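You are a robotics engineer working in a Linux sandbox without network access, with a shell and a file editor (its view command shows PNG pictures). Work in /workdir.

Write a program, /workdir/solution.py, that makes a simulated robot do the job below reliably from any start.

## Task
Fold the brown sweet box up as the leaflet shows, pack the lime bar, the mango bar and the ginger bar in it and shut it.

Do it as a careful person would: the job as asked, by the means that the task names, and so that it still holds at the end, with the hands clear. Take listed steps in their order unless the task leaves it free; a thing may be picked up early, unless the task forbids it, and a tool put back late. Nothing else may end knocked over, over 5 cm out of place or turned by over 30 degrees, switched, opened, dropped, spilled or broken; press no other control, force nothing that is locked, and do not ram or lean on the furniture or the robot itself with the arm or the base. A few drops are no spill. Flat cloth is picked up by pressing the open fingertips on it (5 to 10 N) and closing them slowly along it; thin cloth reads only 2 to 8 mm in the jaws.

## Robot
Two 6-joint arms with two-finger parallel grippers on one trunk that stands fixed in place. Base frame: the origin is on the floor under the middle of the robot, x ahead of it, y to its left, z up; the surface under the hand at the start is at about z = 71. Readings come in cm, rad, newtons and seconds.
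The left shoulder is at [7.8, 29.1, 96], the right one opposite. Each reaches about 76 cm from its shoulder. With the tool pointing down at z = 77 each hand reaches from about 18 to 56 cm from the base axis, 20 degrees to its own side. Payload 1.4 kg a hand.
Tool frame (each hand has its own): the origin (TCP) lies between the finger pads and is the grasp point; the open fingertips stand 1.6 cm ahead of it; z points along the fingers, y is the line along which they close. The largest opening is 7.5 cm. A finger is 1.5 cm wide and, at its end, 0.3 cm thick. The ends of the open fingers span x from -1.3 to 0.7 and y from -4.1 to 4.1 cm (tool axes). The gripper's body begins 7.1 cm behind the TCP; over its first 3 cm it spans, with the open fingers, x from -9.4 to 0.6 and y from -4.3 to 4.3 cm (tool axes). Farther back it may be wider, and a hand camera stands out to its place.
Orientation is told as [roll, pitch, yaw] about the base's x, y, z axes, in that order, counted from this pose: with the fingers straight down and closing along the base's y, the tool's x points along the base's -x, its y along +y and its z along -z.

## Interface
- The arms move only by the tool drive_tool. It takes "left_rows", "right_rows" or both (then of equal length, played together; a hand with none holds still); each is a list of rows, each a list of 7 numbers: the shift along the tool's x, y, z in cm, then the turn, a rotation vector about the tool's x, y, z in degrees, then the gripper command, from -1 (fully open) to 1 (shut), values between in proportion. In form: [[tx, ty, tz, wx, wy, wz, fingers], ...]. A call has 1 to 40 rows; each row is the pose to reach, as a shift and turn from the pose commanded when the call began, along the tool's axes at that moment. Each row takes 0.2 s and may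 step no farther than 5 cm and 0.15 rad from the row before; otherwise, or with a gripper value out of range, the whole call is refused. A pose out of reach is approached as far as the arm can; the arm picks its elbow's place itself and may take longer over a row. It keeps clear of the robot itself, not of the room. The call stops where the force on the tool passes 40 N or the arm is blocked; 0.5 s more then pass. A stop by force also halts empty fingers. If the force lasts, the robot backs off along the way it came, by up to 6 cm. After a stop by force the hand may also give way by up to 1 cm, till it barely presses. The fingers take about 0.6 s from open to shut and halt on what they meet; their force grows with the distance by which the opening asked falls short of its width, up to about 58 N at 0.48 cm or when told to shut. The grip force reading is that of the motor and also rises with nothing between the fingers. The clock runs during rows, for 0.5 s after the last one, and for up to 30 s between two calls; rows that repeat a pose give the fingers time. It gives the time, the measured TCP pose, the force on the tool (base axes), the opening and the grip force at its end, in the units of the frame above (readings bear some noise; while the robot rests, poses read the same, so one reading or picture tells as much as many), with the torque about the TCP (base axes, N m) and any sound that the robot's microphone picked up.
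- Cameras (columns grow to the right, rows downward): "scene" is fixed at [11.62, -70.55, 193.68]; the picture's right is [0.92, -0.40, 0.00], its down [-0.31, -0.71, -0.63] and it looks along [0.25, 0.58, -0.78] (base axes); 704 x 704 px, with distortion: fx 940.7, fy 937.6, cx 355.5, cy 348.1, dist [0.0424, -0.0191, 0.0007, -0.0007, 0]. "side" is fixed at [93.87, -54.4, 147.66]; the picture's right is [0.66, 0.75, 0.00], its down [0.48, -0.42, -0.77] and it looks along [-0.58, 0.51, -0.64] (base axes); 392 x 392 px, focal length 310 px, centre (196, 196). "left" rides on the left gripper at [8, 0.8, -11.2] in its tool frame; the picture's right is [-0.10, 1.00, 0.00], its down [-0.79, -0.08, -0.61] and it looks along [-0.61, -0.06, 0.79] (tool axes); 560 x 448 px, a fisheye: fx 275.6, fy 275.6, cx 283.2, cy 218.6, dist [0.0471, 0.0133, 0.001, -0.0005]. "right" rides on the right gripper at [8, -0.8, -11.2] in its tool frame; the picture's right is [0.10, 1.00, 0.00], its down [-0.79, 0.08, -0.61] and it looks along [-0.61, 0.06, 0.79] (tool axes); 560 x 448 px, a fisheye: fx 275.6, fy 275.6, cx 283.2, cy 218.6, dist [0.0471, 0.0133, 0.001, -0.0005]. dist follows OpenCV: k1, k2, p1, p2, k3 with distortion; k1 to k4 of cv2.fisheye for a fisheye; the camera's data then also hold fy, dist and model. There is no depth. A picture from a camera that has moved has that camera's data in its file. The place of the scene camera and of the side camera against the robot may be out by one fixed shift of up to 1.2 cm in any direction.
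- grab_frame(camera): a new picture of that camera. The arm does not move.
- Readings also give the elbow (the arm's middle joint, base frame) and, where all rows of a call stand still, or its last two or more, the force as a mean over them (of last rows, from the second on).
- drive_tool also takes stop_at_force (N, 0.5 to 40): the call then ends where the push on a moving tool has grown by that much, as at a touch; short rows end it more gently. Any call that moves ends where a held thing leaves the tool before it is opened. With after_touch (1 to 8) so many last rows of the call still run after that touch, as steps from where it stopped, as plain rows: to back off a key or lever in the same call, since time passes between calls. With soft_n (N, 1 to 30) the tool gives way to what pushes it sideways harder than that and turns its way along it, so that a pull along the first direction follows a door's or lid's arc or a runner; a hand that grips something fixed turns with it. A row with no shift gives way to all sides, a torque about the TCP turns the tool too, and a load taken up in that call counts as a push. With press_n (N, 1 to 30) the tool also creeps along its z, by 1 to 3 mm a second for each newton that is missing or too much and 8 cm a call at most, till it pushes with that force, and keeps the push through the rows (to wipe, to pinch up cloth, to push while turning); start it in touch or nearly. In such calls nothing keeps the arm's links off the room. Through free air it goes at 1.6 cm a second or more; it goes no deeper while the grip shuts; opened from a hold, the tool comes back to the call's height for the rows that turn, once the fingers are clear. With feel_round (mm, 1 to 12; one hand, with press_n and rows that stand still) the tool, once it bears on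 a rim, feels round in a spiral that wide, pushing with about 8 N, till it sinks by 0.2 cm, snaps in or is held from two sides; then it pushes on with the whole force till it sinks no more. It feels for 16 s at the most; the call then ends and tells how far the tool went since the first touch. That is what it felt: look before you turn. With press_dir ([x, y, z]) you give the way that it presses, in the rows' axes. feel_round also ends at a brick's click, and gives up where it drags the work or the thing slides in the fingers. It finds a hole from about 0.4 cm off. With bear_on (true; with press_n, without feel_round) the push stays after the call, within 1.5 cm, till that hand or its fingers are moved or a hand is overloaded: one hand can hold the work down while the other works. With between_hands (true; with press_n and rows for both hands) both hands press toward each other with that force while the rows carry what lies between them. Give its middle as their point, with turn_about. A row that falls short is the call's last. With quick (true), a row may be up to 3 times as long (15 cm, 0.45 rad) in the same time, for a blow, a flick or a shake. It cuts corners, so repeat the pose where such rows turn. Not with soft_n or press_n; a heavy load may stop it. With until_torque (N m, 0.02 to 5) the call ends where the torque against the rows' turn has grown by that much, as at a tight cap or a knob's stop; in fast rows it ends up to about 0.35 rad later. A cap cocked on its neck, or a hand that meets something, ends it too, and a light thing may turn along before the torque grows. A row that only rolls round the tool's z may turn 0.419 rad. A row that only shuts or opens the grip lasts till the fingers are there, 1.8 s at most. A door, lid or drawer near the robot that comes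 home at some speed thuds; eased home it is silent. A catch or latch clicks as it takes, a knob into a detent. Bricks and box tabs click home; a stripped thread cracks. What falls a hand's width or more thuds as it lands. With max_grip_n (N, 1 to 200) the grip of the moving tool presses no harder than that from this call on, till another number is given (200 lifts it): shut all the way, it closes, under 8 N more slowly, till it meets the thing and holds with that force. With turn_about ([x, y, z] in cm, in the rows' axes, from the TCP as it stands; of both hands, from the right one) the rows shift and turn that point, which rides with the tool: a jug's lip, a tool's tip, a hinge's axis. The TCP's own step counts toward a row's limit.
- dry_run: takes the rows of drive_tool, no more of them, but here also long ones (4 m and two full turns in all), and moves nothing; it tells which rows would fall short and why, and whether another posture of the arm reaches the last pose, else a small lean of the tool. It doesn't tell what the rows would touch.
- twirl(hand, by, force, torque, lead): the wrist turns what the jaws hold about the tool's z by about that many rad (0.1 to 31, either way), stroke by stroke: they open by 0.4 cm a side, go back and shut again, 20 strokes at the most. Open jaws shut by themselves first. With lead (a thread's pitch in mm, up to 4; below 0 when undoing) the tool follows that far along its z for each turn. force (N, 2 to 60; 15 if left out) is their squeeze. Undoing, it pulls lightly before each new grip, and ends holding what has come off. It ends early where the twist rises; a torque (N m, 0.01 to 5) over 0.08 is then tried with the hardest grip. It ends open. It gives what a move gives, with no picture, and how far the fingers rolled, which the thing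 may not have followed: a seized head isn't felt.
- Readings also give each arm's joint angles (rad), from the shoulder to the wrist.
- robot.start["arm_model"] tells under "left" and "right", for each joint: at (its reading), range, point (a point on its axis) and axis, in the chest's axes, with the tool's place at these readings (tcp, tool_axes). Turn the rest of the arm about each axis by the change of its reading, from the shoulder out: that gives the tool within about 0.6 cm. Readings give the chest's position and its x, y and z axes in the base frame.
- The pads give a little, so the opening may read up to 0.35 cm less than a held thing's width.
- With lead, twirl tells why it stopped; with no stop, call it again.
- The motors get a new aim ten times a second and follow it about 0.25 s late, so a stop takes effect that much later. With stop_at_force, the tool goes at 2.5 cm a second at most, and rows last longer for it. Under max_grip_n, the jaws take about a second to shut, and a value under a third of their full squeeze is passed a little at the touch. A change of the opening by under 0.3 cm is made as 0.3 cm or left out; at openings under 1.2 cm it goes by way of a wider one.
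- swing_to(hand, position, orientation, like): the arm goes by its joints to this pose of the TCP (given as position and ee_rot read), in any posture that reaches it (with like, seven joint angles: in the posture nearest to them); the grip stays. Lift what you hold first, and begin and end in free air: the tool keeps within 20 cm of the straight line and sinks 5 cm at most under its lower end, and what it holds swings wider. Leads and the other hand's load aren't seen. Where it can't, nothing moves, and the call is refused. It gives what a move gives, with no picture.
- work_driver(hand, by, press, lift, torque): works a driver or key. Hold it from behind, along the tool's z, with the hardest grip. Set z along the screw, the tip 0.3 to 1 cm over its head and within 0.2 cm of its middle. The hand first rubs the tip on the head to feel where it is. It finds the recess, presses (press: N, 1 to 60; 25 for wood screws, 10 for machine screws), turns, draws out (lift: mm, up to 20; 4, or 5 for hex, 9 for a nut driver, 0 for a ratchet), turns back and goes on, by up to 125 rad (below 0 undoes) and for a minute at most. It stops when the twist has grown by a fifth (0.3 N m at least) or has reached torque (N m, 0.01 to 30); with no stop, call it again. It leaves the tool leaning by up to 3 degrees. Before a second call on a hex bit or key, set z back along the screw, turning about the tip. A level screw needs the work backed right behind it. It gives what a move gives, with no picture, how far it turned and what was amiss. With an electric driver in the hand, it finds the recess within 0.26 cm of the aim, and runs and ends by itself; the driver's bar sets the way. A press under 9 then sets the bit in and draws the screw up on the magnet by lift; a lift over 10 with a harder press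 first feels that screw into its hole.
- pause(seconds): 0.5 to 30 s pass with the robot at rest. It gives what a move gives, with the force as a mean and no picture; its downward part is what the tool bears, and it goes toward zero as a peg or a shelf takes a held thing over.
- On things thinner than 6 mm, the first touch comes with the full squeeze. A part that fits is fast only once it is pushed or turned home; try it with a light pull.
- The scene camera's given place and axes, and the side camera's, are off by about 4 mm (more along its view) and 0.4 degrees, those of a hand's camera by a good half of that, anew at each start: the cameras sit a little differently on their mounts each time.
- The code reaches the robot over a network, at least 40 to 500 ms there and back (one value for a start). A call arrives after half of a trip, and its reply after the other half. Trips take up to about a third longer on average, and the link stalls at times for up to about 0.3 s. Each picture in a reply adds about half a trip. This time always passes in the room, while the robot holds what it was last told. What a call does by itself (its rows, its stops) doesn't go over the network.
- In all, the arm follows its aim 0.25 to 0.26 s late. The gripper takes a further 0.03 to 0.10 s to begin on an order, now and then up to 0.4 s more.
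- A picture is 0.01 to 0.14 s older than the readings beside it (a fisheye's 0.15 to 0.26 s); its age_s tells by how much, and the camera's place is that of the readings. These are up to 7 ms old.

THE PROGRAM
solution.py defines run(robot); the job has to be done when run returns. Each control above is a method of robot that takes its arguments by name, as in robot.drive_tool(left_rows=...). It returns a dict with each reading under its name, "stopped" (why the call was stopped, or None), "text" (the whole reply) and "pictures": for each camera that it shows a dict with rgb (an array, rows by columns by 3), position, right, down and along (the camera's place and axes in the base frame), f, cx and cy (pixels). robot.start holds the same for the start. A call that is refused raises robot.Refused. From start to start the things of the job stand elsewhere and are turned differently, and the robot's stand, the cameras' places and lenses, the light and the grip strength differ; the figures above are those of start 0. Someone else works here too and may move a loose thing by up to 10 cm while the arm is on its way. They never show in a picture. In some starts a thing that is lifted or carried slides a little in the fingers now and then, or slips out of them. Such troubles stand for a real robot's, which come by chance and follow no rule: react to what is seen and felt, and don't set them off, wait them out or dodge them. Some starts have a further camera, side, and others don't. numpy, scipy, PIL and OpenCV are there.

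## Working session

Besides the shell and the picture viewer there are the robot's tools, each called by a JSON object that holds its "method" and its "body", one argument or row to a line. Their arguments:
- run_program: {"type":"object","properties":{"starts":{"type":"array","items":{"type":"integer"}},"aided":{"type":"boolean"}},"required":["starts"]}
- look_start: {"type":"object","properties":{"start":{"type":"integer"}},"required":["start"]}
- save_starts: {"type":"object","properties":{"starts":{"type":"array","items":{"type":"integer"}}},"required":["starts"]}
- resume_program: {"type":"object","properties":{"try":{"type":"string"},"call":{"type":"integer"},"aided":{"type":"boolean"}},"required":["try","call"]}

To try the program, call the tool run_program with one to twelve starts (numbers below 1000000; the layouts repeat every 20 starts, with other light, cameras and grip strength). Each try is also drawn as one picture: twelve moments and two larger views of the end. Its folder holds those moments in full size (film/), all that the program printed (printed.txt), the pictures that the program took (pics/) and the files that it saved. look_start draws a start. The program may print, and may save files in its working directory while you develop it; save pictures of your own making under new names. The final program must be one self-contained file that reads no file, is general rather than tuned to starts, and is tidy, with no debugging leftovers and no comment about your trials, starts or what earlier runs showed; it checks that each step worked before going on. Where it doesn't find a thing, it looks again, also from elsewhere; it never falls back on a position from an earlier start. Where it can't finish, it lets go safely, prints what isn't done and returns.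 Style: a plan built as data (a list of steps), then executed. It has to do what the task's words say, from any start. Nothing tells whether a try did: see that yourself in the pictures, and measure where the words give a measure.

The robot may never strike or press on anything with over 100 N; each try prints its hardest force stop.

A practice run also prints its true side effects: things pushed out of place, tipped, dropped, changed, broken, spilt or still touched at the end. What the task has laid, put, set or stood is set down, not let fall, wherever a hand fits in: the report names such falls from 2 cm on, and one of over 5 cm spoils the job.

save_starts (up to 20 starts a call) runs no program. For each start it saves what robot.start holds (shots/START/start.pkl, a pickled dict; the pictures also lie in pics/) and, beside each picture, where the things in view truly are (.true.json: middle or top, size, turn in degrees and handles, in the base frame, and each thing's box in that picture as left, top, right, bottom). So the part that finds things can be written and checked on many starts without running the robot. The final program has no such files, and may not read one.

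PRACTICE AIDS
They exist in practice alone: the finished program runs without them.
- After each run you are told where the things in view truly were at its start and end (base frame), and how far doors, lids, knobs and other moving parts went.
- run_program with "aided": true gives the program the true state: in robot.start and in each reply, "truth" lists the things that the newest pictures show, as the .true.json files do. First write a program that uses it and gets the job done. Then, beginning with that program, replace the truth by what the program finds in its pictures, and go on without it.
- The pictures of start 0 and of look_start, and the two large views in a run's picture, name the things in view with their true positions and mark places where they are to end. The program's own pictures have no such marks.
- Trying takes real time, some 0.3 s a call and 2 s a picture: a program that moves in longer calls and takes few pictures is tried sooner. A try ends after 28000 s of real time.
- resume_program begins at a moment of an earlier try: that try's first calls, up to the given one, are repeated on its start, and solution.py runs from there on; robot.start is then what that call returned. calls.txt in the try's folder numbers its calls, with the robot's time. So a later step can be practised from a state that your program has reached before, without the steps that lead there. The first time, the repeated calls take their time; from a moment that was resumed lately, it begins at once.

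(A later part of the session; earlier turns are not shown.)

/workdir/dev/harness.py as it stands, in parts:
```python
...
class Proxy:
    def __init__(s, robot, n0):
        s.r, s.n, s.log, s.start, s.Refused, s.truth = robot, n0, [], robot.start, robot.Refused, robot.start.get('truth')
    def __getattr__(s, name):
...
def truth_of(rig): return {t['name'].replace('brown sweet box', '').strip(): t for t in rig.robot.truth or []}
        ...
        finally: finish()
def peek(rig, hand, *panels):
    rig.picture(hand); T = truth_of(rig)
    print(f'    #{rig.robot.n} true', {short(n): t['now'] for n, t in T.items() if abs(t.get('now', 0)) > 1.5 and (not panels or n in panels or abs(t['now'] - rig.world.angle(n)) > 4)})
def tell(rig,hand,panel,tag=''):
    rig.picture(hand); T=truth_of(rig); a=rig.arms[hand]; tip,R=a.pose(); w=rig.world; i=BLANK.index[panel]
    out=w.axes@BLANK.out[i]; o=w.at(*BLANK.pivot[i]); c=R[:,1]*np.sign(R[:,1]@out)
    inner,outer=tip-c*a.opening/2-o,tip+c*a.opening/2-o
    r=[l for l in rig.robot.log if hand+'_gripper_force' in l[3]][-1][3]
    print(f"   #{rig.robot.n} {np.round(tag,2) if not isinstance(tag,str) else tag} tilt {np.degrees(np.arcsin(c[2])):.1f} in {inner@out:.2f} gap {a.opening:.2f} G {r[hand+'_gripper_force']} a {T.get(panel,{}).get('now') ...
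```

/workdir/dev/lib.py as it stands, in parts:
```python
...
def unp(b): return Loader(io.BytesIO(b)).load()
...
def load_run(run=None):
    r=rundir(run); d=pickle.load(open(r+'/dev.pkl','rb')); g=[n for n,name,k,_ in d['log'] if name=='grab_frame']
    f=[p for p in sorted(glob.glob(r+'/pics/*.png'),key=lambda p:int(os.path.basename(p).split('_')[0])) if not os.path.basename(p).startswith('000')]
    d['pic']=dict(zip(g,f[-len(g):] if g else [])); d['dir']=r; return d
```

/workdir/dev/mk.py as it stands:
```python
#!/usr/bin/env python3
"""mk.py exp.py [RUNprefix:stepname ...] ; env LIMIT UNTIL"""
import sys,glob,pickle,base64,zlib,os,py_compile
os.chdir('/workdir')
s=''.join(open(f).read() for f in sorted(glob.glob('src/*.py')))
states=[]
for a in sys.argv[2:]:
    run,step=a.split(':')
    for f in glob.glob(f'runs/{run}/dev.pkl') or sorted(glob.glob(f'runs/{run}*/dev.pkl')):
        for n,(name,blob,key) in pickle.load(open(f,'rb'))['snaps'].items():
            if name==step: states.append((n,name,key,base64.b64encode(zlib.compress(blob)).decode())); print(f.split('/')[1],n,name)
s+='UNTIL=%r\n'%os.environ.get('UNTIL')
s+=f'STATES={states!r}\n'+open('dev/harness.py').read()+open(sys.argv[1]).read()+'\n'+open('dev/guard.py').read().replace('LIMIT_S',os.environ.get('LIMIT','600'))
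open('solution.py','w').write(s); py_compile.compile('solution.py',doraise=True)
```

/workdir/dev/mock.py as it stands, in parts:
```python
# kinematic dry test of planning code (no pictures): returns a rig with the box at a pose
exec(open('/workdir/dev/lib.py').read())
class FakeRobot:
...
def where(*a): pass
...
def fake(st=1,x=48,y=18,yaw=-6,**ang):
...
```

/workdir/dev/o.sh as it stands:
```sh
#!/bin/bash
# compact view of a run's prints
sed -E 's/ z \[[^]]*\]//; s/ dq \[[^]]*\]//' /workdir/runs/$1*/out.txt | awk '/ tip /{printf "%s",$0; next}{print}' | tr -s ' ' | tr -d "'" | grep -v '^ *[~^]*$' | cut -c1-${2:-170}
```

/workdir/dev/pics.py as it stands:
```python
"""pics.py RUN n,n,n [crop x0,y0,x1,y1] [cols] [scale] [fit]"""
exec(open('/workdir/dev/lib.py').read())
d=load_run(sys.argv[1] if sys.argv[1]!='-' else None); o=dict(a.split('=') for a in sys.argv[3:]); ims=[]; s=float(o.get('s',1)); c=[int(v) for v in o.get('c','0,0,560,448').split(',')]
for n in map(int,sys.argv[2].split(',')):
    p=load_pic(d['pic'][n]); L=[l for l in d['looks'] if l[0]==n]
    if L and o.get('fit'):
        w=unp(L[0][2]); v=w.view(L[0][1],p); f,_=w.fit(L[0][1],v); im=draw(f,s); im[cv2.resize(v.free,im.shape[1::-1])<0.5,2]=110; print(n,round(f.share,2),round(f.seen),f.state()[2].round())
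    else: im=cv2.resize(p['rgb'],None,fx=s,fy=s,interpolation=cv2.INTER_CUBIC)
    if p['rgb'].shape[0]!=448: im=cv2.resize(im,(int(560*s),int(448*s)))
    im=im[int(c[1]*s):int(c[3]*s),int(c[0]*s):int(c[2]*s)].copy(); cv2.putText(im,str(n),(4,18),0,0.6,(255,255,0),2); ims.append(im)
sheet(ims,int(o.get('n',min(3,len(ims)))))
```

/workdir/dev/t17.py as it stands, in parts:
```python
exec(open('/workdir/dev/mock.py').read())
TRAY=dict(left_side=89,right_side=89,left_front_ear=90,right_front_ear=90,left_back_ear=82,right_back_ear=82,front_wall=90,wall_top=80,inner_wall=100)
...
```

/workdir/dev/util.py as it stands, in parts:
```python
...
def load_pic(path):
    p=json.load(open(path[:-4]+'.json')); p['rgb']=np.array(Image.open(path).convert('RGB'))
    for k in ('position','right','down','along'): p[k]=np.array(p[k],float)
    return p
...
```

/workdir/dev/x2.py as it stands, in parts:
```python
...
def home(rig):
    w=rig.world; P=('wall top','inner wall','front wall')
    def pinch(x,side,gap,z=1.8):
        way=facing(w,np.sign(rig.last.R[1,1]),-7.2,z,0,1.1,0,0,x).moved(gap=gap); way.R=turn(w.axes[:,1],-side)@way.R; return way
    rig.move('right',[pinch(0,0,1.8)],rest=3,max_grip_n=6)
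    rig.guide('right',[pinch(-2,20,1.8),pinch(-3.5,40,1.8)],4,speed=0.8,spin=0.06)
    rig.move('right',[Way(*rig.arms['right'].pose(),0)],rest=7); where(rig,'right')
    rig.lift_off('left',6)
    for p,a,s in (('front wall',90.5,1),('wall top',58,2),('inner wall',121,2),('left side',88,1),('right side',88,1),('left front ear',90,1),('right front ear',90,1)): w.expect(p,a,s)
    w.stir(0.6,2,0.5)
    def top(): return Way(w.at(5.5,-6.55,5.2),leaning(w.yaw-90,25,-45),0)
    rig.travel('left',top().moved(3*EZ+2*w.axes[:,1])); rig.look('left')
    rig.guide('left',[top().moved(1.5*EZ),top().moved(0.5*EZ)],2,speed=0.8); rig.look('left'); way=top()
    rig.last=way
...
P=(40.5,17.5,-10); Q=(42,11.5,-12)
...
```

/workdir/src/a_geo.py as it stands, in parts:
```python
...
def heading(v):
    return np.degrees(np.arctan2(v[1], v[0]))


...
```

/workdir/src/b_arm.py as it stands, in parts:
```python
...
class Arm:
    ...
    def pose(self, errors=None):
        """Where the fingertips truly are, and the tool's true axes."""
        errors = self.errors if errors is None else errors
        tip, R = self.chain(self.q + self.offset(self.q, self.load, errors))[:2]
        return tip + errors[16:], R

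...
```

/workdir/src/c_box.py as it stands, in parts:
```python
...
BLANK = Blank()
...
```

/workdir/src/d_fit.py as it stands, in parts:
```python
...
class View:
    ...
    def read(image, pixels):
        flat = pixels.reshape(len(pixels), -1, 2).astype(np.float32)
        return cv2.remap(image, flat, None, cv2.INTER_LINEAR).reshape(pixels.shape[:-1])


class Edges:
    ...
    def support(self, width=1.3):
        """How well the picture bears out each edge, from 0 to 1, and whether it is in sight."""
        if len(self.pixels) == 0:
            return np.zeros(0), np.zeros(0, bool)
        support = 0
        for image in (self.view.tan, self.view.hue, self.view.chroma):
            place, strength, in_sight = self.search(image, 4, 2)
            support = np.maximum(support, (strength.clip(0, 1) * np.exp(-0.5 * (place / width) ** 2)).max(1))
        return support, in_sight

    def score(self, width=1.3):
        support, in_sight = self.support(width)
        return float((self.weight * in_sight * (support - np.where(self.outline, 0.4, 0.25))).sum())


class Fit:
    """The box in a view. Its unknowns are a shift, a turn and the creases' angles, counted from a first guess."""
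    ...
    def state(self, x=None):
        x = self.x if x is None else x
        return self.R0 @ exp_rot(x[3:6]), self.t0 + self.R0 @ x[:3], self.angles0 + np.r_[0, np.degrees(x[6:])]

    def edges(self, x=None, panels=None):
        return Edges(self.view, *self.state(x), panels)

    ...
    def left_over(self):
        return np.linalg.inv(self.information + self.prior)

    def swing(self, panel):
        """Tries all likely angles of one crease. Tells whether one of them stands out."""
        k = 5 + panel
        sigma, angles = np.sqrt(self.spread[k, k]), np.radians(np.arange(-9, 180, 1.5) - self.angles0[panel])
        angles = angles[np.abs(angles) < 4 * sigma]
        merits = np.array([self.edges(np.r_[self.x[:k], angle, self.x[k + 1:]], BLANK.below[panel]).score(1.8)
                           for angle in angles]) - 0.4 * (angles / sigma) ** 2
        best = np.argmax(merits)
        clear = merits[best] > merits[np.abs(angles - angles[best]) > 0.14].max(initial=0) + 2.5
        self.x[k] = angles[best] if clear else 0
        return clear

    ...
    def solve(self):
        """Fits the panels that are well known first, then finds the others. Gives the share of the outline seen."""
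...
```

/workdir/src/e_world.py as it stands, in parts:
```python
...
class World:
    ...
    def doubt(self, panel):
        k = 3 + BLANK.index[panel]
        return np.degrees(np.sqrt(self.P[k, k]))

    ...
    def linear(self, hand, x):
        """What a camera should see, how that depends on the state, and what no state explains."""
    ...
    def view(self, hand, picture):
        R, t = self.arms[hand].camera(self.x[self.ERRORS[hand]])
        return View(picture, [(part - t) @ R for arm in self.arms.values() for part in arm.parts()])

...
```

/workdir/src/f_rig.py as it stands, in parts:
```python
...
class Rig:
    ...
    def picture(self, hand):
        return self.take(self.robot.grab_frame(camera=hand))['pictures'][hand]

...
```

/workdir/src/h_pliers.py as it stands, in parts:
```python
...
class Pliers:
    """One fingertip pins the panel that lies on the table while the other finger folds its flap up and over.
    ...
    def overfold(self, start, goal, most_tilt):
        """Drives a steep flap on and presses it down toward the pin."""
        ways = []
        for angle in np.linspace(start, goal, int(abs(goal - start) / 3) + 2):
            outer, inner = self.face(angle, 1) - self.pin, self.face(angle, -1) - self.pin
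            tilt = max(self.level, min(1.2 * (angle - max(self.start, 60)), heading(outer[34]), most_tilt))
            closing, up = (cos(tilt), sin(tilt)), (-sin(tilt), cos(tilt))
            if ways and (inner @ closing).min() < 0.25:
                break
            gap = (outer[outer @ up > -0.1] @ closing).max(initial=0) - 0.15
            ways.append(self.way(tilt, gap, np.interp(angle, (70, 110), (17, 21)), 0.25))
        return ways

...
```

{"method": "resume_program", "body": {
  "try": "059_start1",
  "call": 638,
  "aided": true
}}

```text
start 1: the program ran to its end; ended at 1533 s after 280 calls; force stops 0; side effects: none; picture: runs/061_start1/film.png
truly, at the start (base frame, cm): brown sweet box middle [48.5, 18.4, 73.1], turned -6.0 degrees; lime bar middle [40.9, -11.4, 74.7], turned -91.0 degrees; brown sweet box inside top [48.5, 18.5, 73.3], turned -6.0 degrees; mango bar middle [48.9, -11.4, 74.7], turned -91.0 degrees; ginger bar middle [56.9, -11.5, 74.7], turned -91.0 degrees; brown sweet box left side middle [38.0, 19.6, 73.1], turned to -0.0 degrees (shut 90.0, open 0.0); brown sweet box left front ear middle [36.9, 9.9, 73.1], turned to -0.0 degrees (shut 90.0, open 0.0); brown sweet box left back ear middle [39.1, 29.0, 73.1], turned to 0.0 degrees (shut 90.0, open 0.0); sweets board middle [48.9, -11.4, 73.4], turned -91.0 degrees; brown sweet box front wall middle [47.4, 8.9, 73.1], turned to -0.0 degrees (shut 90.0, open 0.0); brown sweet box wall top middle [47.1, 6.2, 73.1], turned to -0.0 degrees (shut 90.0, open 0.0); brown sweet box back wall middle [49.5, 27.8, 73.1], turned to -0.0 degrees (shut 90.0, open 0.0); brown sweet box inner wall middle [46.8, 3.6, 73.1], turned to 0.0 degrees (shut 90.0, open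 0.0); brown sweet box left lid wing middle [41.2, 38.2, 73.1], turned to 0.0 degrees (shut 90.0, open 0.0); brown sweet box right side middle [58.9, 17.2, 73.1], turned to -0.0 degrees (shut 90.0, open 0.0); brown sweet box lid middle [50.6, 36.8, 73.1], turned to 0.0 degrees (shut 90.0, open 0.0)
truly, at the end (base frame, cm): brown sweet box middle [43.0, 10.9, 73.2], turned -13.0 degrees; lime bar middle [40.9, -11.4, 74.7], turned -91.0 degrees; brown sweet box inside top [43.0, 11.1, 73.3], turned -13.0 degrees; mango bar middle [48.9, -11.4, 74.7], turned -91.0 degrees; ginger bar middle [56.9, -11.5, 74.7], turned -91.0 degrees; brown sweet box lid middle [47.1, 29.0, 73.1], turned to 0.0 degrees (shut 90.0, open 0.0); brown sweet box back wall middle [45.1, 20.2, 73.2], turned to -0.0 degrees (shut 90.0, open 0.0); brown sweet box lid flap middle [48.5, 35.2, 75.0], turned to 99.0 degrees (shut 90.0, open 0.0); brown sweet box left back ear middle [39.2, 19.1, 75.6], turned to 83.5 degrees (shut 90.0, open 0.0); brown sweet box right back ear middle [50.1, 16.8, 75.6], turned to 80.3 degrees (shut 90.0, open 0.0); brown sweet box left lid wing middle [38.0, 31.4, 73.2], turned to 0.2 degrees (shut 90.0, open 0.0); brown sweet box right lid wing middle [56.4, 27.2, 73.2], turned to 0.5 degrees (shut 90.0, open 0.0); brown sweet box left side middle [35.0, 12.8, 75.5], turned to 88.7 degrees (shut 90.0, open 0.0); brown sweet box right side middle [51.0, 9.1, 75.5], turned to 88.7 degrees (shut 90.0, open 0.0); brown sweet box wall top middle [41.5, 4.3, 77.9], turned to 77.9 degrees (shut 90.0, open 0.0); brown sweet box inner wall middle [41.6, 4.6, 75.7], turned to 101.0 degrees (shut 90.0, open 0.0)
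truly, parts that move: brown sweet box left side turns from 90 (shut) to 0 (open) degrees: -0 at the start, -0 to 88.9 on the way, 88.7 at the end; brown sweet box left front ear turns from 90 (shut) to 0 (open) degrees: -0 at the start, -0 to 89.6 on the way, 89.6 at the end; brown sweet box left back ear turns from 90 (shut) to 0 (open) degrees: 0 at the start, 0 to 83.7 on the way, 83.5 at the end; brown sweet box front wall turns from 90 (shut) to 0 (open) degrees: -0 at the start, -0 to 89.5 on the way, 89.5 at the end; brown sweet box wall top turns from 90 (shut) to 0 (open) degrees: -0 at the start, -0 to 78.1 on the way, 77.9 at the end; brown sweet box back wall turns from 90 (shut) to 0 (open) degrees: -0 at the start, -0.5 to -0 on the way, -0 at the end; brown sweet box inner wall turns from 90 (shut) to 0 (open) degrees: 0 at the start, 0 to 101 on the way, 101 at the end; brown sweet box left lid wing turns from 90 (shut) to 0 (open) degrees: 0 at the start, 0 to 0.2 on the way, 0.2 at the end
real s 745 cpu 40
```

```bash
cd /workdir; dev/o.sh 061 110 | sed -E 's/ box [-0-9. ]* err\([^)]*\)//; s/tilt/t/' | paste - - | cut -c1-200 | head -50
```

```text
resumed end 638 mismatch 0.02	== end @639 t=1019.9
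 #643 right hand out of reach, approached as far as the arm can=row 6 (row 6: the arm would meet the robots bo	 #649 l 0.81/147 ls 88/89 lfe 90/90 lbe 84/84 rs 89/89 rfe 90 rbe 8
== tuck @650 t=1043.7	 #653 l 0.70/64
 #661 l 0.71/63	 #664 l 0.70/76
 #668 3.73 t -3.3 in -0.26 gap 3.86 G 22.4 a 0.8	 #673 24.0 t 19.9 in -0.20 gap 3.63 G 10.6 a 23.8
 #680 l 0.73/138 lf 7/8	 #683 l 0.72/78
 #687 3.72 t -3.1 in -0.18 gap 3.61 G 13.3 a 9.4	 #694 43.12 t 32.6 in -0.38 gap 3.55 G 10.0 a 45.5
 #701 l 0.72/140 lf 20/22	 #704 l 0.71/78
 #708 3.52 t -3.1 in -0.26 gap 3.40 G 16.1 a 23.4	 #714 50.95 t 27.2 in -0.43 gap 3.32 G 8.0 a 54.9
 #722 l 0.70/141 lf 27/29	 #725 l 0.71/77
 #729 3.33 t -3.5 in -0.32 gap 3.15 G 12.2 a 31.5	 #732 3.16 t -3.2 in -0.60 gap 3.04 G 16.8 a 31.9
 #740 70.11 t 38.6 in -0.87 gap 2.94 G 10.5 a 75.8	 #747 l 0.69/133 lf 44/42
 #750 l 0.69/82	 #754 70 t 11.1 in -3.98 gap 5.82 G 0.1 a 65.4
 #756 152.78 t 25.6 in -3.67 gap 2.21 G 0.1 a 140.4	 #758 169.78 t 21.3 in -3.59 gap 1.87 G 0.0 a 152.3
 #760 177.78 t 16.2 in -3.68 gap 1.76 G 11.9 a 158.5	 #761 177 t 16.2 in -3.68 gap 1.76 G 11.9 a 158.5
 #768 l 0.60/102 lf 105~10/94	 #770 l 0.60/102 lf 105~40/94
 #773 l 0.68/96 lf 93/94	 #777 153.56 t 21.3 in -4.67 gap 2.73 G 0.0 a 150.0
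 #779 170.56 t 8.6 in -4.67 gap 2.60 G 0.1 a 165.8	 #781 178.56 t 1.6 in -4.91 gap 4.45 G 0.0 a 102.4
 #782 177 t 1.6 in -4.91 gap 4.45 G 0.0 a 102.4	 #789 l 0.66/131
 #792 l 0.67/91	 #796 161.56 t 16.5 in -4.61 gap 2.27 G 0.1 a 161.6
 #798 178.56 t 1.6 in -4.87 gap 4.37 G 0.4 a 106.3	 #800 186.56 t -2.0 in -4.92 gap 4.75 G 0.1 a 97.0
 #801 177 t -2.0 in -4.92 gap 4.75 G 0.1 a 97.0	 #808 l 0.64/129
 #811 l 0.65/95	 #815 167 t 12.5 in -4.51 gap 2.44 G 0.1 a 162.1
 #817 184 t -2.4 in -4.71 gap 4.45 G 0.1 a 97.0	 #819 192 t -2.2 in -4.76 gap 4.70 G 0.0 a 97.0
 #820 177 t -2.2 in -4.76 gap 4.70 G 0.0 a 97.0	 #827 l 0.65/131
 #830 l 0.65/97	 #834 167 t 12.3 in -4.50 gap 2.21 G 0.0 a 165.2
 #836 184 t -2.4 in -4.76 gap 4.49 G 0.1 a 97.6	 #838 192 t -2.5 in -4.86 gap 4.77 G 0.0 a 97.6
 #839 177 t -2.5 in -4.86 gap 4.77 G 0.0 a 97.6	 #846 l 0.64/127
 #849 l 0.64/98	 #853 167 t 12.3 in -4.59 gap 2.31 G 0.0 a 164.8
 #855 184 t -2.7 in -4.86 gap 4.60 G 0.0 a 97.7	 #857 192 t -2.3 in -4.89 gap 4.85 G 0.0 a 97.7
 #858 177 t -2.3 in -4.89 gap 4.85 G 0.0 a 97.7	 #865 l 0.55/98 lf 105~10/98
 #867 l 0.55/99 lf 105~40/98	 #870 l 0.62/85 lf 105~10
 #878 l 0.60/79 lf 105~10	 #881 l 0.66/94 lf 97/98
 #885 167 t 11.9 in -4.81 gap 2.39 G 0.1 a 165.5	 #887 184 t -2.1 in -5.06 gap 4.75 G 0.0 a 98.0
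 #889 192 t -2.4 in -5.13 gap 5.02 G 0.2 a 98.0	 #890 177 t -2.4 in -5.13 gap 5.02 G 0.2 a 98.0
 #897 l 0.64/98 lf 105~10/98	 #899 l 0.63/99 lf 105~40/98
 #902 l 0.66/100 lf 98/98	 #906 167 t 12.1 in -4.78 gap 2.31 G 0.0 a 166.4
 #908 184 t -2.2 in -5.12 gap 4.70 G 0.0 a 99.0	 #910 192 t -2.4 in -5.20 gap 5.06 G 0.0 a 99.0
 #911 177 t -2.4 in -5.20 gap 5.06 G 0.0 a 99.0	 #918 l 0.68/129
Traceback (most recent call last):	 File "solution.py", line 1594, in run
```

```bash
cd /workdir && python3 dev/pics.py 061 768,789,865,773 fit=1 n=2 s=1.3
```

```text
768 0.6 102 [  0.  88.  90.  83.  87.  90.  82.  87.  77. 101.  -0.   1. 105.   1.  -1.]
789 0.66 131 [  0.  88.  90.  83.  87.  90.  82.  86.  76. 101.   0.   0.  95.   1.  -1.]
865 0.55 98 [  0.  88.  90.  83.  87.  91.  82.  86.  77. 101.  -0.   0. 105.   1.  -1.]
773 0.68 96 [  0.  88.  90.  82.  85.  89.  83.  87.  77. 101.  -1.   1.  93.   1.  -1.]
```

View /workdir/v/a.png

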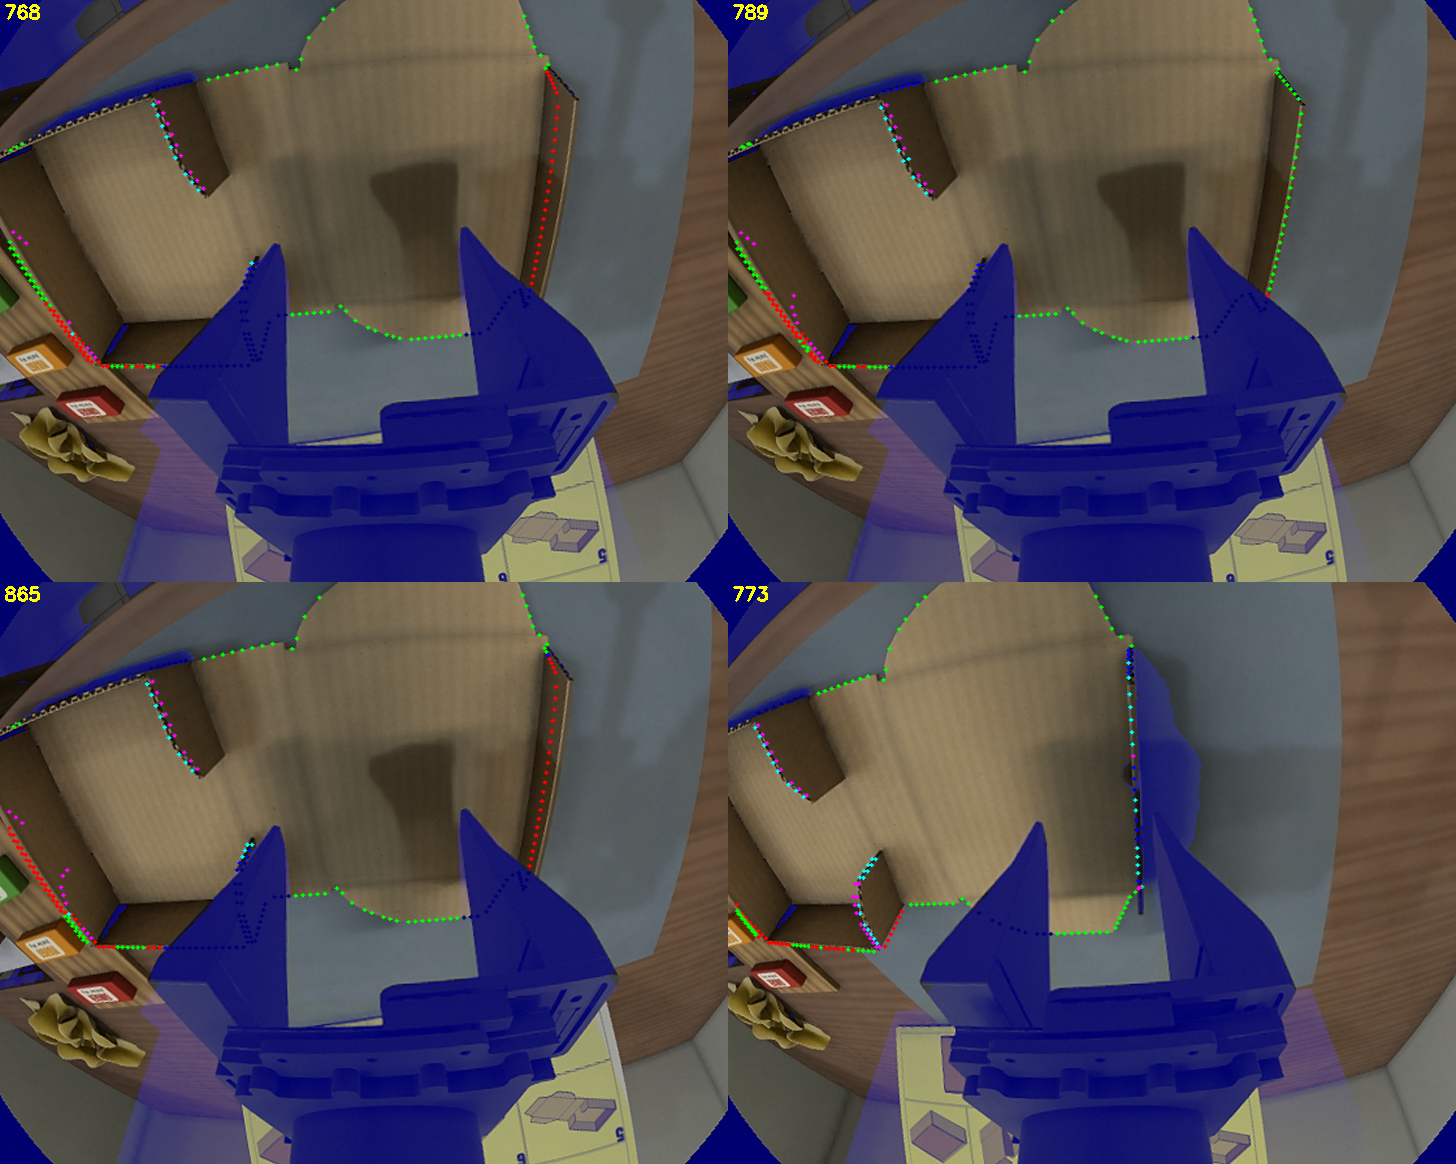

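```bash
cd /workdir && python3 - <<'EOF'
p='/workdir/src/d_fit.py'; s=open(p).read()
s=s.replace("""        support, in_sight = self.support(width)
        return float((self.weight * in_sight * (support - np.where(self.outline, 0.4, 0.25))).sum())
""","""        if len(self.pixels) == 0:
            return 0.0
        support, in_sight = self.support(width)
        card_beyond = self.view.read(self.view.card, self.pixels + 5 * self.normal)
        return float((self.weight * in_sight * (support - np.where(self.outline, 0.35 + 0.5 * card_beyond, 0.25))).sum())
""")
open(p,'w').write(s)
p='/workdir/src/h_pliers.py'; s=open(p).read()
s=s.replace("""            if ways and (inner @ closing).min() < 0.25:
                break
            gap = (outer[outer @ up > -0.1] @ closing).max(initial=0) - 0.15
""","""            if ways and (inner @ closing).min() < 0.25:
                break
            gap = (outer[34] @ closing if angle > 155 else (outer[outer @ up > -0.1] @ closing).max(initial=0)) - 0.15
""")
s=s.replace("tilt = max(self.level, min(1.2 * (angle - max(self.start, 60)), heading(outer[34]), most_tilt))","tilt = min(max(self.level, 1.2 * (angle - max(self.start, 60))), heading(outer[34]), most_tilt)")
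open(p,'w').write(s)
EOF
python3 dev/pics.py 061 768,770,865,897,680,701,722,747 fit=1 n=4 s=0.3; python3 - <<'EOF'
exec(open('/workdir/dev/mock.py').read())
for panel,a,g in (('lid flap',42,184),('lid flap',94,184),('left side',45,141)):
    rig=fake(1,42,11.5,-12,**{panel.replace(' ','_'):a}); p=Pliers(rig.world,panel,0,1); W=p.overfold(a,g,31)
    print(p.pin,[(round(np.degrees(np.arcsin(w.R[2,1]))),round(w.gap,1)) for w in W[::3]+W[-1:]])
EOF
```

```text
768 0.6 102 [  0.  88.  90.  83.  87.  90.  82.  87.  77. 101.  -0.   1. 105.   1.  -1.]
770 0.6 102 [  0.  88.  90.  83.  87.  90.  82.  87.  76. 101.  -0.   0. 105.   1.  -1.]
865 0.63 126 [  0.  88.  90.  83.  87.  91.  82.  86.  77. 101.  -0.   0.  96.   1.  -1.]
897 0.7 126 [  0.  88.  90.  83.  87.  91.  82.  87.  76. 101.   0.   0.  96.   1.  -2.]
680 0.73 138 [  0.  88.  90.  83.  87.  90.  82.  87.  77. 101.   0.   0.   6.   1.  -1.]
701 0.72 140 [  0.  88.  90.  83.  87.  90.  82.  87.  76. 101.  -0.   0.  19.   1.  -1.]
722 0.7 141 [  0.  88.  90.  83.  87.  90.  82.  87.  77. 101.  -0.   0.  27.   1.  -1.]
747 0.69 133 [  0.  88.  90.  83.  87.  90.  82.  87.  77. 101.  -0.  -0.  44.   1.  -1.]
[-3.78  0.15] [(-1, np.float64(6.6)), (-1, np.float64(6.2)), (0, np.float64(5.7)), (10, np.float64(5.7)), (21, np.float64(5.6)), (27, np.float64(5.3)), (30, np.float64(4.8)), (31, np.float64(4.3)), (31, np.float64(3.7)), (31, np.float64(3.1)), (31, np.float64(2.8)), (31, np.float64(2.5)), (31, np.float64(2.1)), (26, np.float64(1.8)), (21, np.float64(1.6))]
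[-4.43  0.15] [(0, np.float64(4.4)), (10, np.float64(4.3)), (21, np.float64(4.1)), (29, np.float64(3.8)), (29, np.float64(3.4)), (28, np.float64(3.1)), (25, np.float64(2.8)), (21, np.float64(2.6)), (15, np.float64(2.2)), (8, np.float64(2.1)), (-1, np.float64(2.0)), (-4, np.float64(2.0))]
[-3.35  0.15] [(-1, np.float64(6.6)), (-1, np.float64(6.0)), (3, np.float64(5.7)), (13, np.float64(5.7)), (24, np.float64(5.6)), (31, np.float64(5.3)), (31, np.float64(4.7)), (31, np.float64(4.0)), (31, np.float64(3.3)), (31, np.float64(2.7)), (31, np.float64(2.4)), (31, np.float64(2.2)), (31, np.float64(2.2))]
```

```bash
cd /workdir && python3 - <<'EOF'
exec(open('/workdir/dev/lib.py').read())
d=load_run('061')
def sw(self,panel):
    k=5+panel; A=np.arange(80,150,2.0)
    print([ (int(a),round(self.edges(np.r_[self.x[:k],np.radians(a-self.angles0[panel]),self.x[k+1:]],BLANK.below[panel]).score(1.8),1)) for a in A]); return SW(self,panel)
SW=Fit.swing; Fit.swing=sw
for n,h,blob,T in d['looks']:
    if n==768:
        w=unp(blob); p=load_pic(d['pic'][n]); v=w.view(h,p); seen,H,noise=w.linear(h,w.x); f=Fit(v,*seen,H@w.P@H.T+4*noise).solve()
        print(v.rgb[130,400:455:3].round().astype(int).tolist(), v.card[130,400:455:3])
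EOF
```

```text
[(80, -8.7), (82, -8.2), (84, -7.8), (86, -6.8), (88, 0.6), (90, 12.7), (92, 17.7), (94, 9.5), (96, -6.9), (98, -15.7), (100, -18.3), (102, -18.9), (104, -19.6), (106, -19.6), (108, -19.1), (110, -18.4), (112, -0.1), (114, 0.0), (116, 12.5), (118, 0.5), (120, -25.6), (122, -29.6), (124, -31.1), (126, -31.1), (128, -31.2), (130, -31.5), (132, -31.7), (134, -31.9), (136, -31.8), (138, -31.7), (140, -31.8), (142, -31.8), (144, -31.8), (146, -31.7), (148, -31.8)]
[[99, 83, 59], [100, 83, 60], [92, 77, 55], [77, 65, 46], [57, 47, 32], [38, 27, 14], [47, 35, 20], [54, 41, 24], [67, 53, 37], [71, 58, 41], [75, 62, 45], [82, 67, 49], [107, 92, 69], [80, 78, 72], [75, 80, 83], [74, 79, 81], [76, 81, 83], [76, 81, 83], [76, 82, 84]] [1. 1. 1. 1. 1. 1. 1. 1. 1. 1. 1. 1. 1. 0. 0. 0. 0. 0. 0.]
```

```bash
cd /workdir && python3 - <<'EOF'
p='/workdir/src/d_fit.py'; s=open(p).read()
s=s.replace("""        return float((self.weight * in_sight * (support - np.where(self.outline, 0.35 + 0.5 * card_beyond, 0.25))).sum())
""","""        merit = np.where(self.outline, support - 0.35 - 0.5 * card_beyond, 0.6 * (support - 0.25))
        return float((self.weight * in_sight * merit).sum())
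""").replace(".max(initial=0) + 2.5",".max(initial=0) + 1.5")
open(p,'w').write(s)
EOF
cat > dev/bench2.py <<'EOF'
"""loose creases only: estimate / truth, or ? when unsettled"""
exec(open('/workdir/dev/lib.py').read())
for run in sys.argv[1:]:
    d=load_run(run); o=[]
    for n,h,blob,T in d['looks']:
        if n not in d['pic'] or not T: continue
        w=unp(blob); L=[k for k in BLANK.names[1:] if w.doubt(k)>4.5 and k not in ('inner wall','left front ear','right front ear','wall top','front wall') or w.doubt(k)>7.5]
        if not L: continue
        p=load_pic(d['pic'][n]); seen,H,noise=w.linear(h,w.x); f=Fit(w.view(h,p),*seen,H@w.P@H.T+4*noise).solve(); T={t['name'].replace('brown sweet box','').strip():t for t in T}
        for k in L:
            i=BLANK.index[k]; ok=f.left_over()[5+i,5+i]<np.radians(4)**2
            o.append(f"{n}{''.join(x[0] for x in k.split())}:{'%.0f'%f.state()[2][i] if ok else '?'}/{T.get(k,{}).get('now','-')}")
    print(run,' '.join(o))
EOF
python3 dev/bench2.py 061 060 041_start1 041_start16 042 043 049
```

```text
061 680lf:6/8.3 701lf:19/22.4 722lf:27/29.0 747lf:44/42.4 768lf:92/93.7 770lf:92/93.7 773lf:93/93.7 789lf:95/96.5 808lf:96/97.0 827lf:96/97.0 846lf:96/97.6 865lf:96/97.7 867lf:96/97.7 870lf:?/- 878lf:?/- 881lf:97/97.7 897lf:96/98.0 899lf:96/98.0 902lf:98/98.0 918lf:97/99.0
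060 670lf:12/11.5 689lf:30/28.9 702lf:31/30.2 718lf:?/75.7 721lf:123/- 739lf:?/- 772rlw:?/12.9 798rlw:?/28.3 823rlw:?/31.5 845rlw:?/31.9 867rlw:?/32.6 888rlw:?/32.6 913rlw:43/43.9 926lf:?/99.9 926rlw:?/76.1 929lf:?/99.9 943lf:?/- 943rlw:88/89.6 953lf:139/- 971rlw:102/102.2 997llw:?/18.1 1010llw:?/16.8 1022llw:?/18.7 1043llw:?/23.7 1062llw:?/25.5 1082llw:?/30.9 1103llw:?/32.5 1124ls:?/88.7 1124lbe:?/83.2 1124llw:?/32.6 1142ls:?/88.7 1142lbe:?/83.2 1142llw:?/62.1 1145ls:?/88.7 1145lbe:?/83.2 1145llw:?/62.1 1163llw:98/98.9
041_start1 28ls:9/10.2 47ls:19/18.6 65ls:21/20.8 83ls:24/23.4 102ls:28/27.6 121ls:31/30.0 133ls:?/60.5 149ls:79/80.7 184rs:-1/0.0 200rs:-0/0.8 218rs:3/4.3 241rs:4/5.1 262rs:4/6.5 289rs:8/8.9 306rs:11/10.8 326rs:12/12.3 346rs:13/13.7 377rs:17/15.8 409rs:18/20.2
041_start16 34ls:?/9.4 52ls:14/14.4 71ls:22/21.6 90ls:29/28.1 118ls:32/32.4 132ls:?/62.5 148ls:73/74.1 162ls:79/80.4 189rs:5/6.2 203rs:9/9.8 217rs:12/12.1 231rs:14/14.3 248rs:16/15.6 274rs:17/16.8 300rs:14/17.0 327rs:18/18.7 344rs:20/19.7 375rs:20/20.2 398rs:22/21.5
042 181rs:9/8.9 199rs:27/26.2 220rs:39/39.5 232rs:77/79.0 253iw:5/7.1 279iw:?/15.6 299iw:?/26.1 323lbe:102/100.8 336rbe:?/4.4 346rbe:103/100.9 367lfe:?/101.0
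043 254iw:8/10.3 284iw:?/18.4 304iw:?/25.1 324iw:?/30.0 349ls:?/75.2 349lbe:?/84.1 364rs:77/78.1 364rbe:72/71.6 373rs:73/74.2 373rbe:81/80.9 400ls:81/81.1 400lfe:86/87.4 413rs:74/71.1 413rfe:88/90.2 436fw:?/47.2 436wt:?/1.2 436iw:?/30.9
049 438iw:?/79.4 466fw:21/20.6 466iw:?/63.5 488fw:52/50.8 488iw:?/64.2
```

```bash
cd /workdir && python3 - <<'EOF'
exec(open('/workdir/dev/lib.py').read())
d=load_run('061')
for n,name,k,r in d['log']:
    if 728<=n<=745:
        T=r.get('truth'); print(n,name,None if T is None else [(t.get('now')) for t in T if 'lid flap' in t['name']], end=' | ')
EOF
```

```text
728 drive_tool [31.5] | 729 grab_frame [31.5] | 730 drive_tool [29.9] | 731 drive_tool [31.9] | 732 grab_frame [31.9] | 733 drive_tool [38.7] | 734 drive_tool [44.4] | 735 drive_tool [50.8] | 736 drive_tool [56.9] | 737 drive_tool [62.8] | 738 drive_tool [70.2] | 739 drive_tool [75.8] | 740 grab_frame [75.8] | 741 pause [75.8] | 742 drive_tool [42.4] | 743 drive_tool [42.4] | 744 drive_tool [42.4] | 745 drive_tool [42.4] | 
```

```bash
cd /workdir && python3 - <<'EOF'
p='/workdir/src/d_fit.py'; s=open(p).read()
s=s.replace("""        angles = angles[np.abs(angles) < 4 * sigma]
""","""        angles, expected = angles[np.abs(angles) < 4 * sigma], self.edges(panels=BLANK.below[panel])
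        if expected.weight @ expected.support()[1] < 3:
            return False
""")
open(p,'w').write(s)
p='/workdir/dev/harness.py'; s=open(p).read()
s=s.replace("""def peek(rig, hand, *panels):
    rig.picture(hand); T = truth_of(rig)""","""def peek(rig, hand, *panels):
    T = truth_of(rig)
    if any(p not in T for p in panels) and rig.robot.truth and getattr(rig.robot, 'tried', -99) < rig.robot.n - 12: rig.picture(hand); rig.robot.tried = rig.robot.n; T = truth_of(rig)""")
s=s.replace("    rig.picture(hand); T=truth_of(rig); a=rig.arms[hand]; tip,R=a.pose()","    T=truth_of(rig); a=rig.arms[hand]; tip,R=a.pose()")
s=s.replace("s.r, s.n, s.log,","s.tried = -99; s.r, s.n, s.log,")
open(p,'w').write(s)
EOF
LIMIT=1300 dev/mk.py dev/x2.py 059:end
```

```text
059_start1 638 end
```

{"method": "resume_program", "body": {
  "try": "059_start1",
  "call": 638,
  "aided": true
}}

```text
start 1: the program ran to its end; ended at 1956 s after 449 calls; force stops 1, the hardest at 40 N; side effects: none; picture: runs/062_start1/film.png
truly, at the start (base frame, cm): brown sweet box middle [48.5, 18.4, 73.1], turned -6.0 degrees; lime bar middle [40.9, -11.4, 74.7], turned -91.0 degrees; brown sweet box inside top [48.5, 18.5, 73.3], turned -6.0 degrees; mango bar middle [48.9, -11.4, 74.7], turned -91.0 degrees; ginger bar middle [56.9, -11.5, 74.7], turned -91.0 degrees; brown sweet box left side middle [38.0, 19.6, 73.1], turned to -0.0 degrees (shut 90.0, open 0.0); brown sweet box left front ear middle [36.9, 9.9, 73.1], turned to -0.0 degrees (shut 90.0, open 0.0); brown sweet box left back ear middle [39.1, 29.0, 73.1], turned to 0.0 degrees (shut 90.0, open 0.0); sweets board middle [48.9, -11.4, 73.4], turned -91.0 degrees; brown sweet box front wall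 middle [47.4, 8.9, 73.1], turned to -0.0 degrees (shut 90.0, open 0.0); brown sweet box wall top middle [47.1, 6.2, 73.1], turned to -0.0 degrees (shut 90.0, open 0.0); brown sweet box back wall middle [49.5, 27.8, 73.1], turned to -0.0 degrees (shut 90.0, open 0.0); brown sweet box inner wall middle [46.8, 3.6, 73.1], turned to 0.0 degrees (shut 90.0, open 0.0); brown sweet box left lid wing middle [41.2, 38.2, 73.1], turned to 0.0 degrees (shut 90.0, open 0.0); brown sweet box right side middle [58.9, 17.2, 73.1], turned to -0.0 degrees (shut 90.0, open 0.0); brown sweet box lid middle [50.6, 36.8, 73.1], turned to 0.0 degrees (shut 90.0, open 0.0)
truly, at the end (base frame, cm): brown sweet box middle [43.3, 11.7, 73.2], turned -11.0 degrees; lime bar middle [40.9, -11.4, 74.7], turned -91.0 degrees; brown sweet box inside top [43.3, 11.9, 73.3], turned -11.0 degrees; mango bar middle [48.9, -11.4, 74.7], turned -91.0 degrees; ginger bar middle [56.9, -11.5, 74.7], turned -91.0 degrees; brown sweet box right lid wing middle [54.0, 28.8, 74.9], turned to 103.3 degrees (shut 90.0, open 0.0); brown sweet box lid middle [46.8, 29.9, 73.1], turned to 0.0 degrees (shut 90.0, open 0.0); brown sweet box lid flap middle [48.0, 36.0, 75.0], turned to 103.2 degrees (shut 90.0, open 0.0); brown sweet box left lid wing middle [39.6, 31.6, 74.9], turned to 100.1 degrees (shut 90.0, open 0.0); brown sweet box back wall middle [45.1, 21.0, 73.2], turned to -0.0 degrees (shut 90.0, open 0.0); brown sweet box right back ear middle [50.2, 17.8, 75.6], turned to 80.2 degrees (shut 90.0, open 0.0); brown sweet box left back ear middle [39.2, 19.7, 75.5], turned to 83.3 degrees (shut 90.0, open 0.0); brown sweet box right side middle [51.4, 10.1, 75.5], turned to 88.6 degrees (shut 90.0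, open 0.0); brown sweet box left side middle [35.3, 13.2, 75.5], turned to 89.2 degrees (shut 90.0, open 0.0); wooden tray middle [28.0, -41.5, 74.1], turned 0.0 degrees; brown sweet box wall top middle [42.0, 5.0, 77.9], turned to 77.7 degrees (shut 90.0, open 0.0)
truly, parts that move: brown sweet box left side turns from 90 (shut) to 0 (open) degrees: -0 at the start, -0 to 89.4 on the way, 89.2 at the end; brown sweet box left front ear turns from 90 (shut) to 0 (open) degrees: -0 at the start, -0 to 89.6 on the way, 89.6 at the end; brown sweet box left back ear turns from 90 (shut) to 0 (open) degrees: 0 at the start, 0 to 83.7 on the way, 83.3 at the end; brown sweet box front wall turns from 90 (shut) to 0 (open) degrees: -0 at the start, -0 to 89.5 on the way, 89.5 at the end; brown sweet box wall top turns from 90 (shut) to 0 (open) degrees: -0 at the start, -0 to 78.1 on the way, 77.7 at the end; brown sweet box back wall turns from 90 (shut) to 0 (open) degrees: -0 at the start, -0.1 to 0.2 on the way, -0 at the end; brown sweet box inner wall turns from 90 (shut) to 0 (open) degrees: 0 at the start, 0 to 101.2 on the way, 101.2 at the end; brown sweet box left lid wing turns from 90 (shut) to 0 (open) degrees: 0 at the start, 0 to 166.9 on the way, 100.1 at the end
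real s 1226 cpu 55
```

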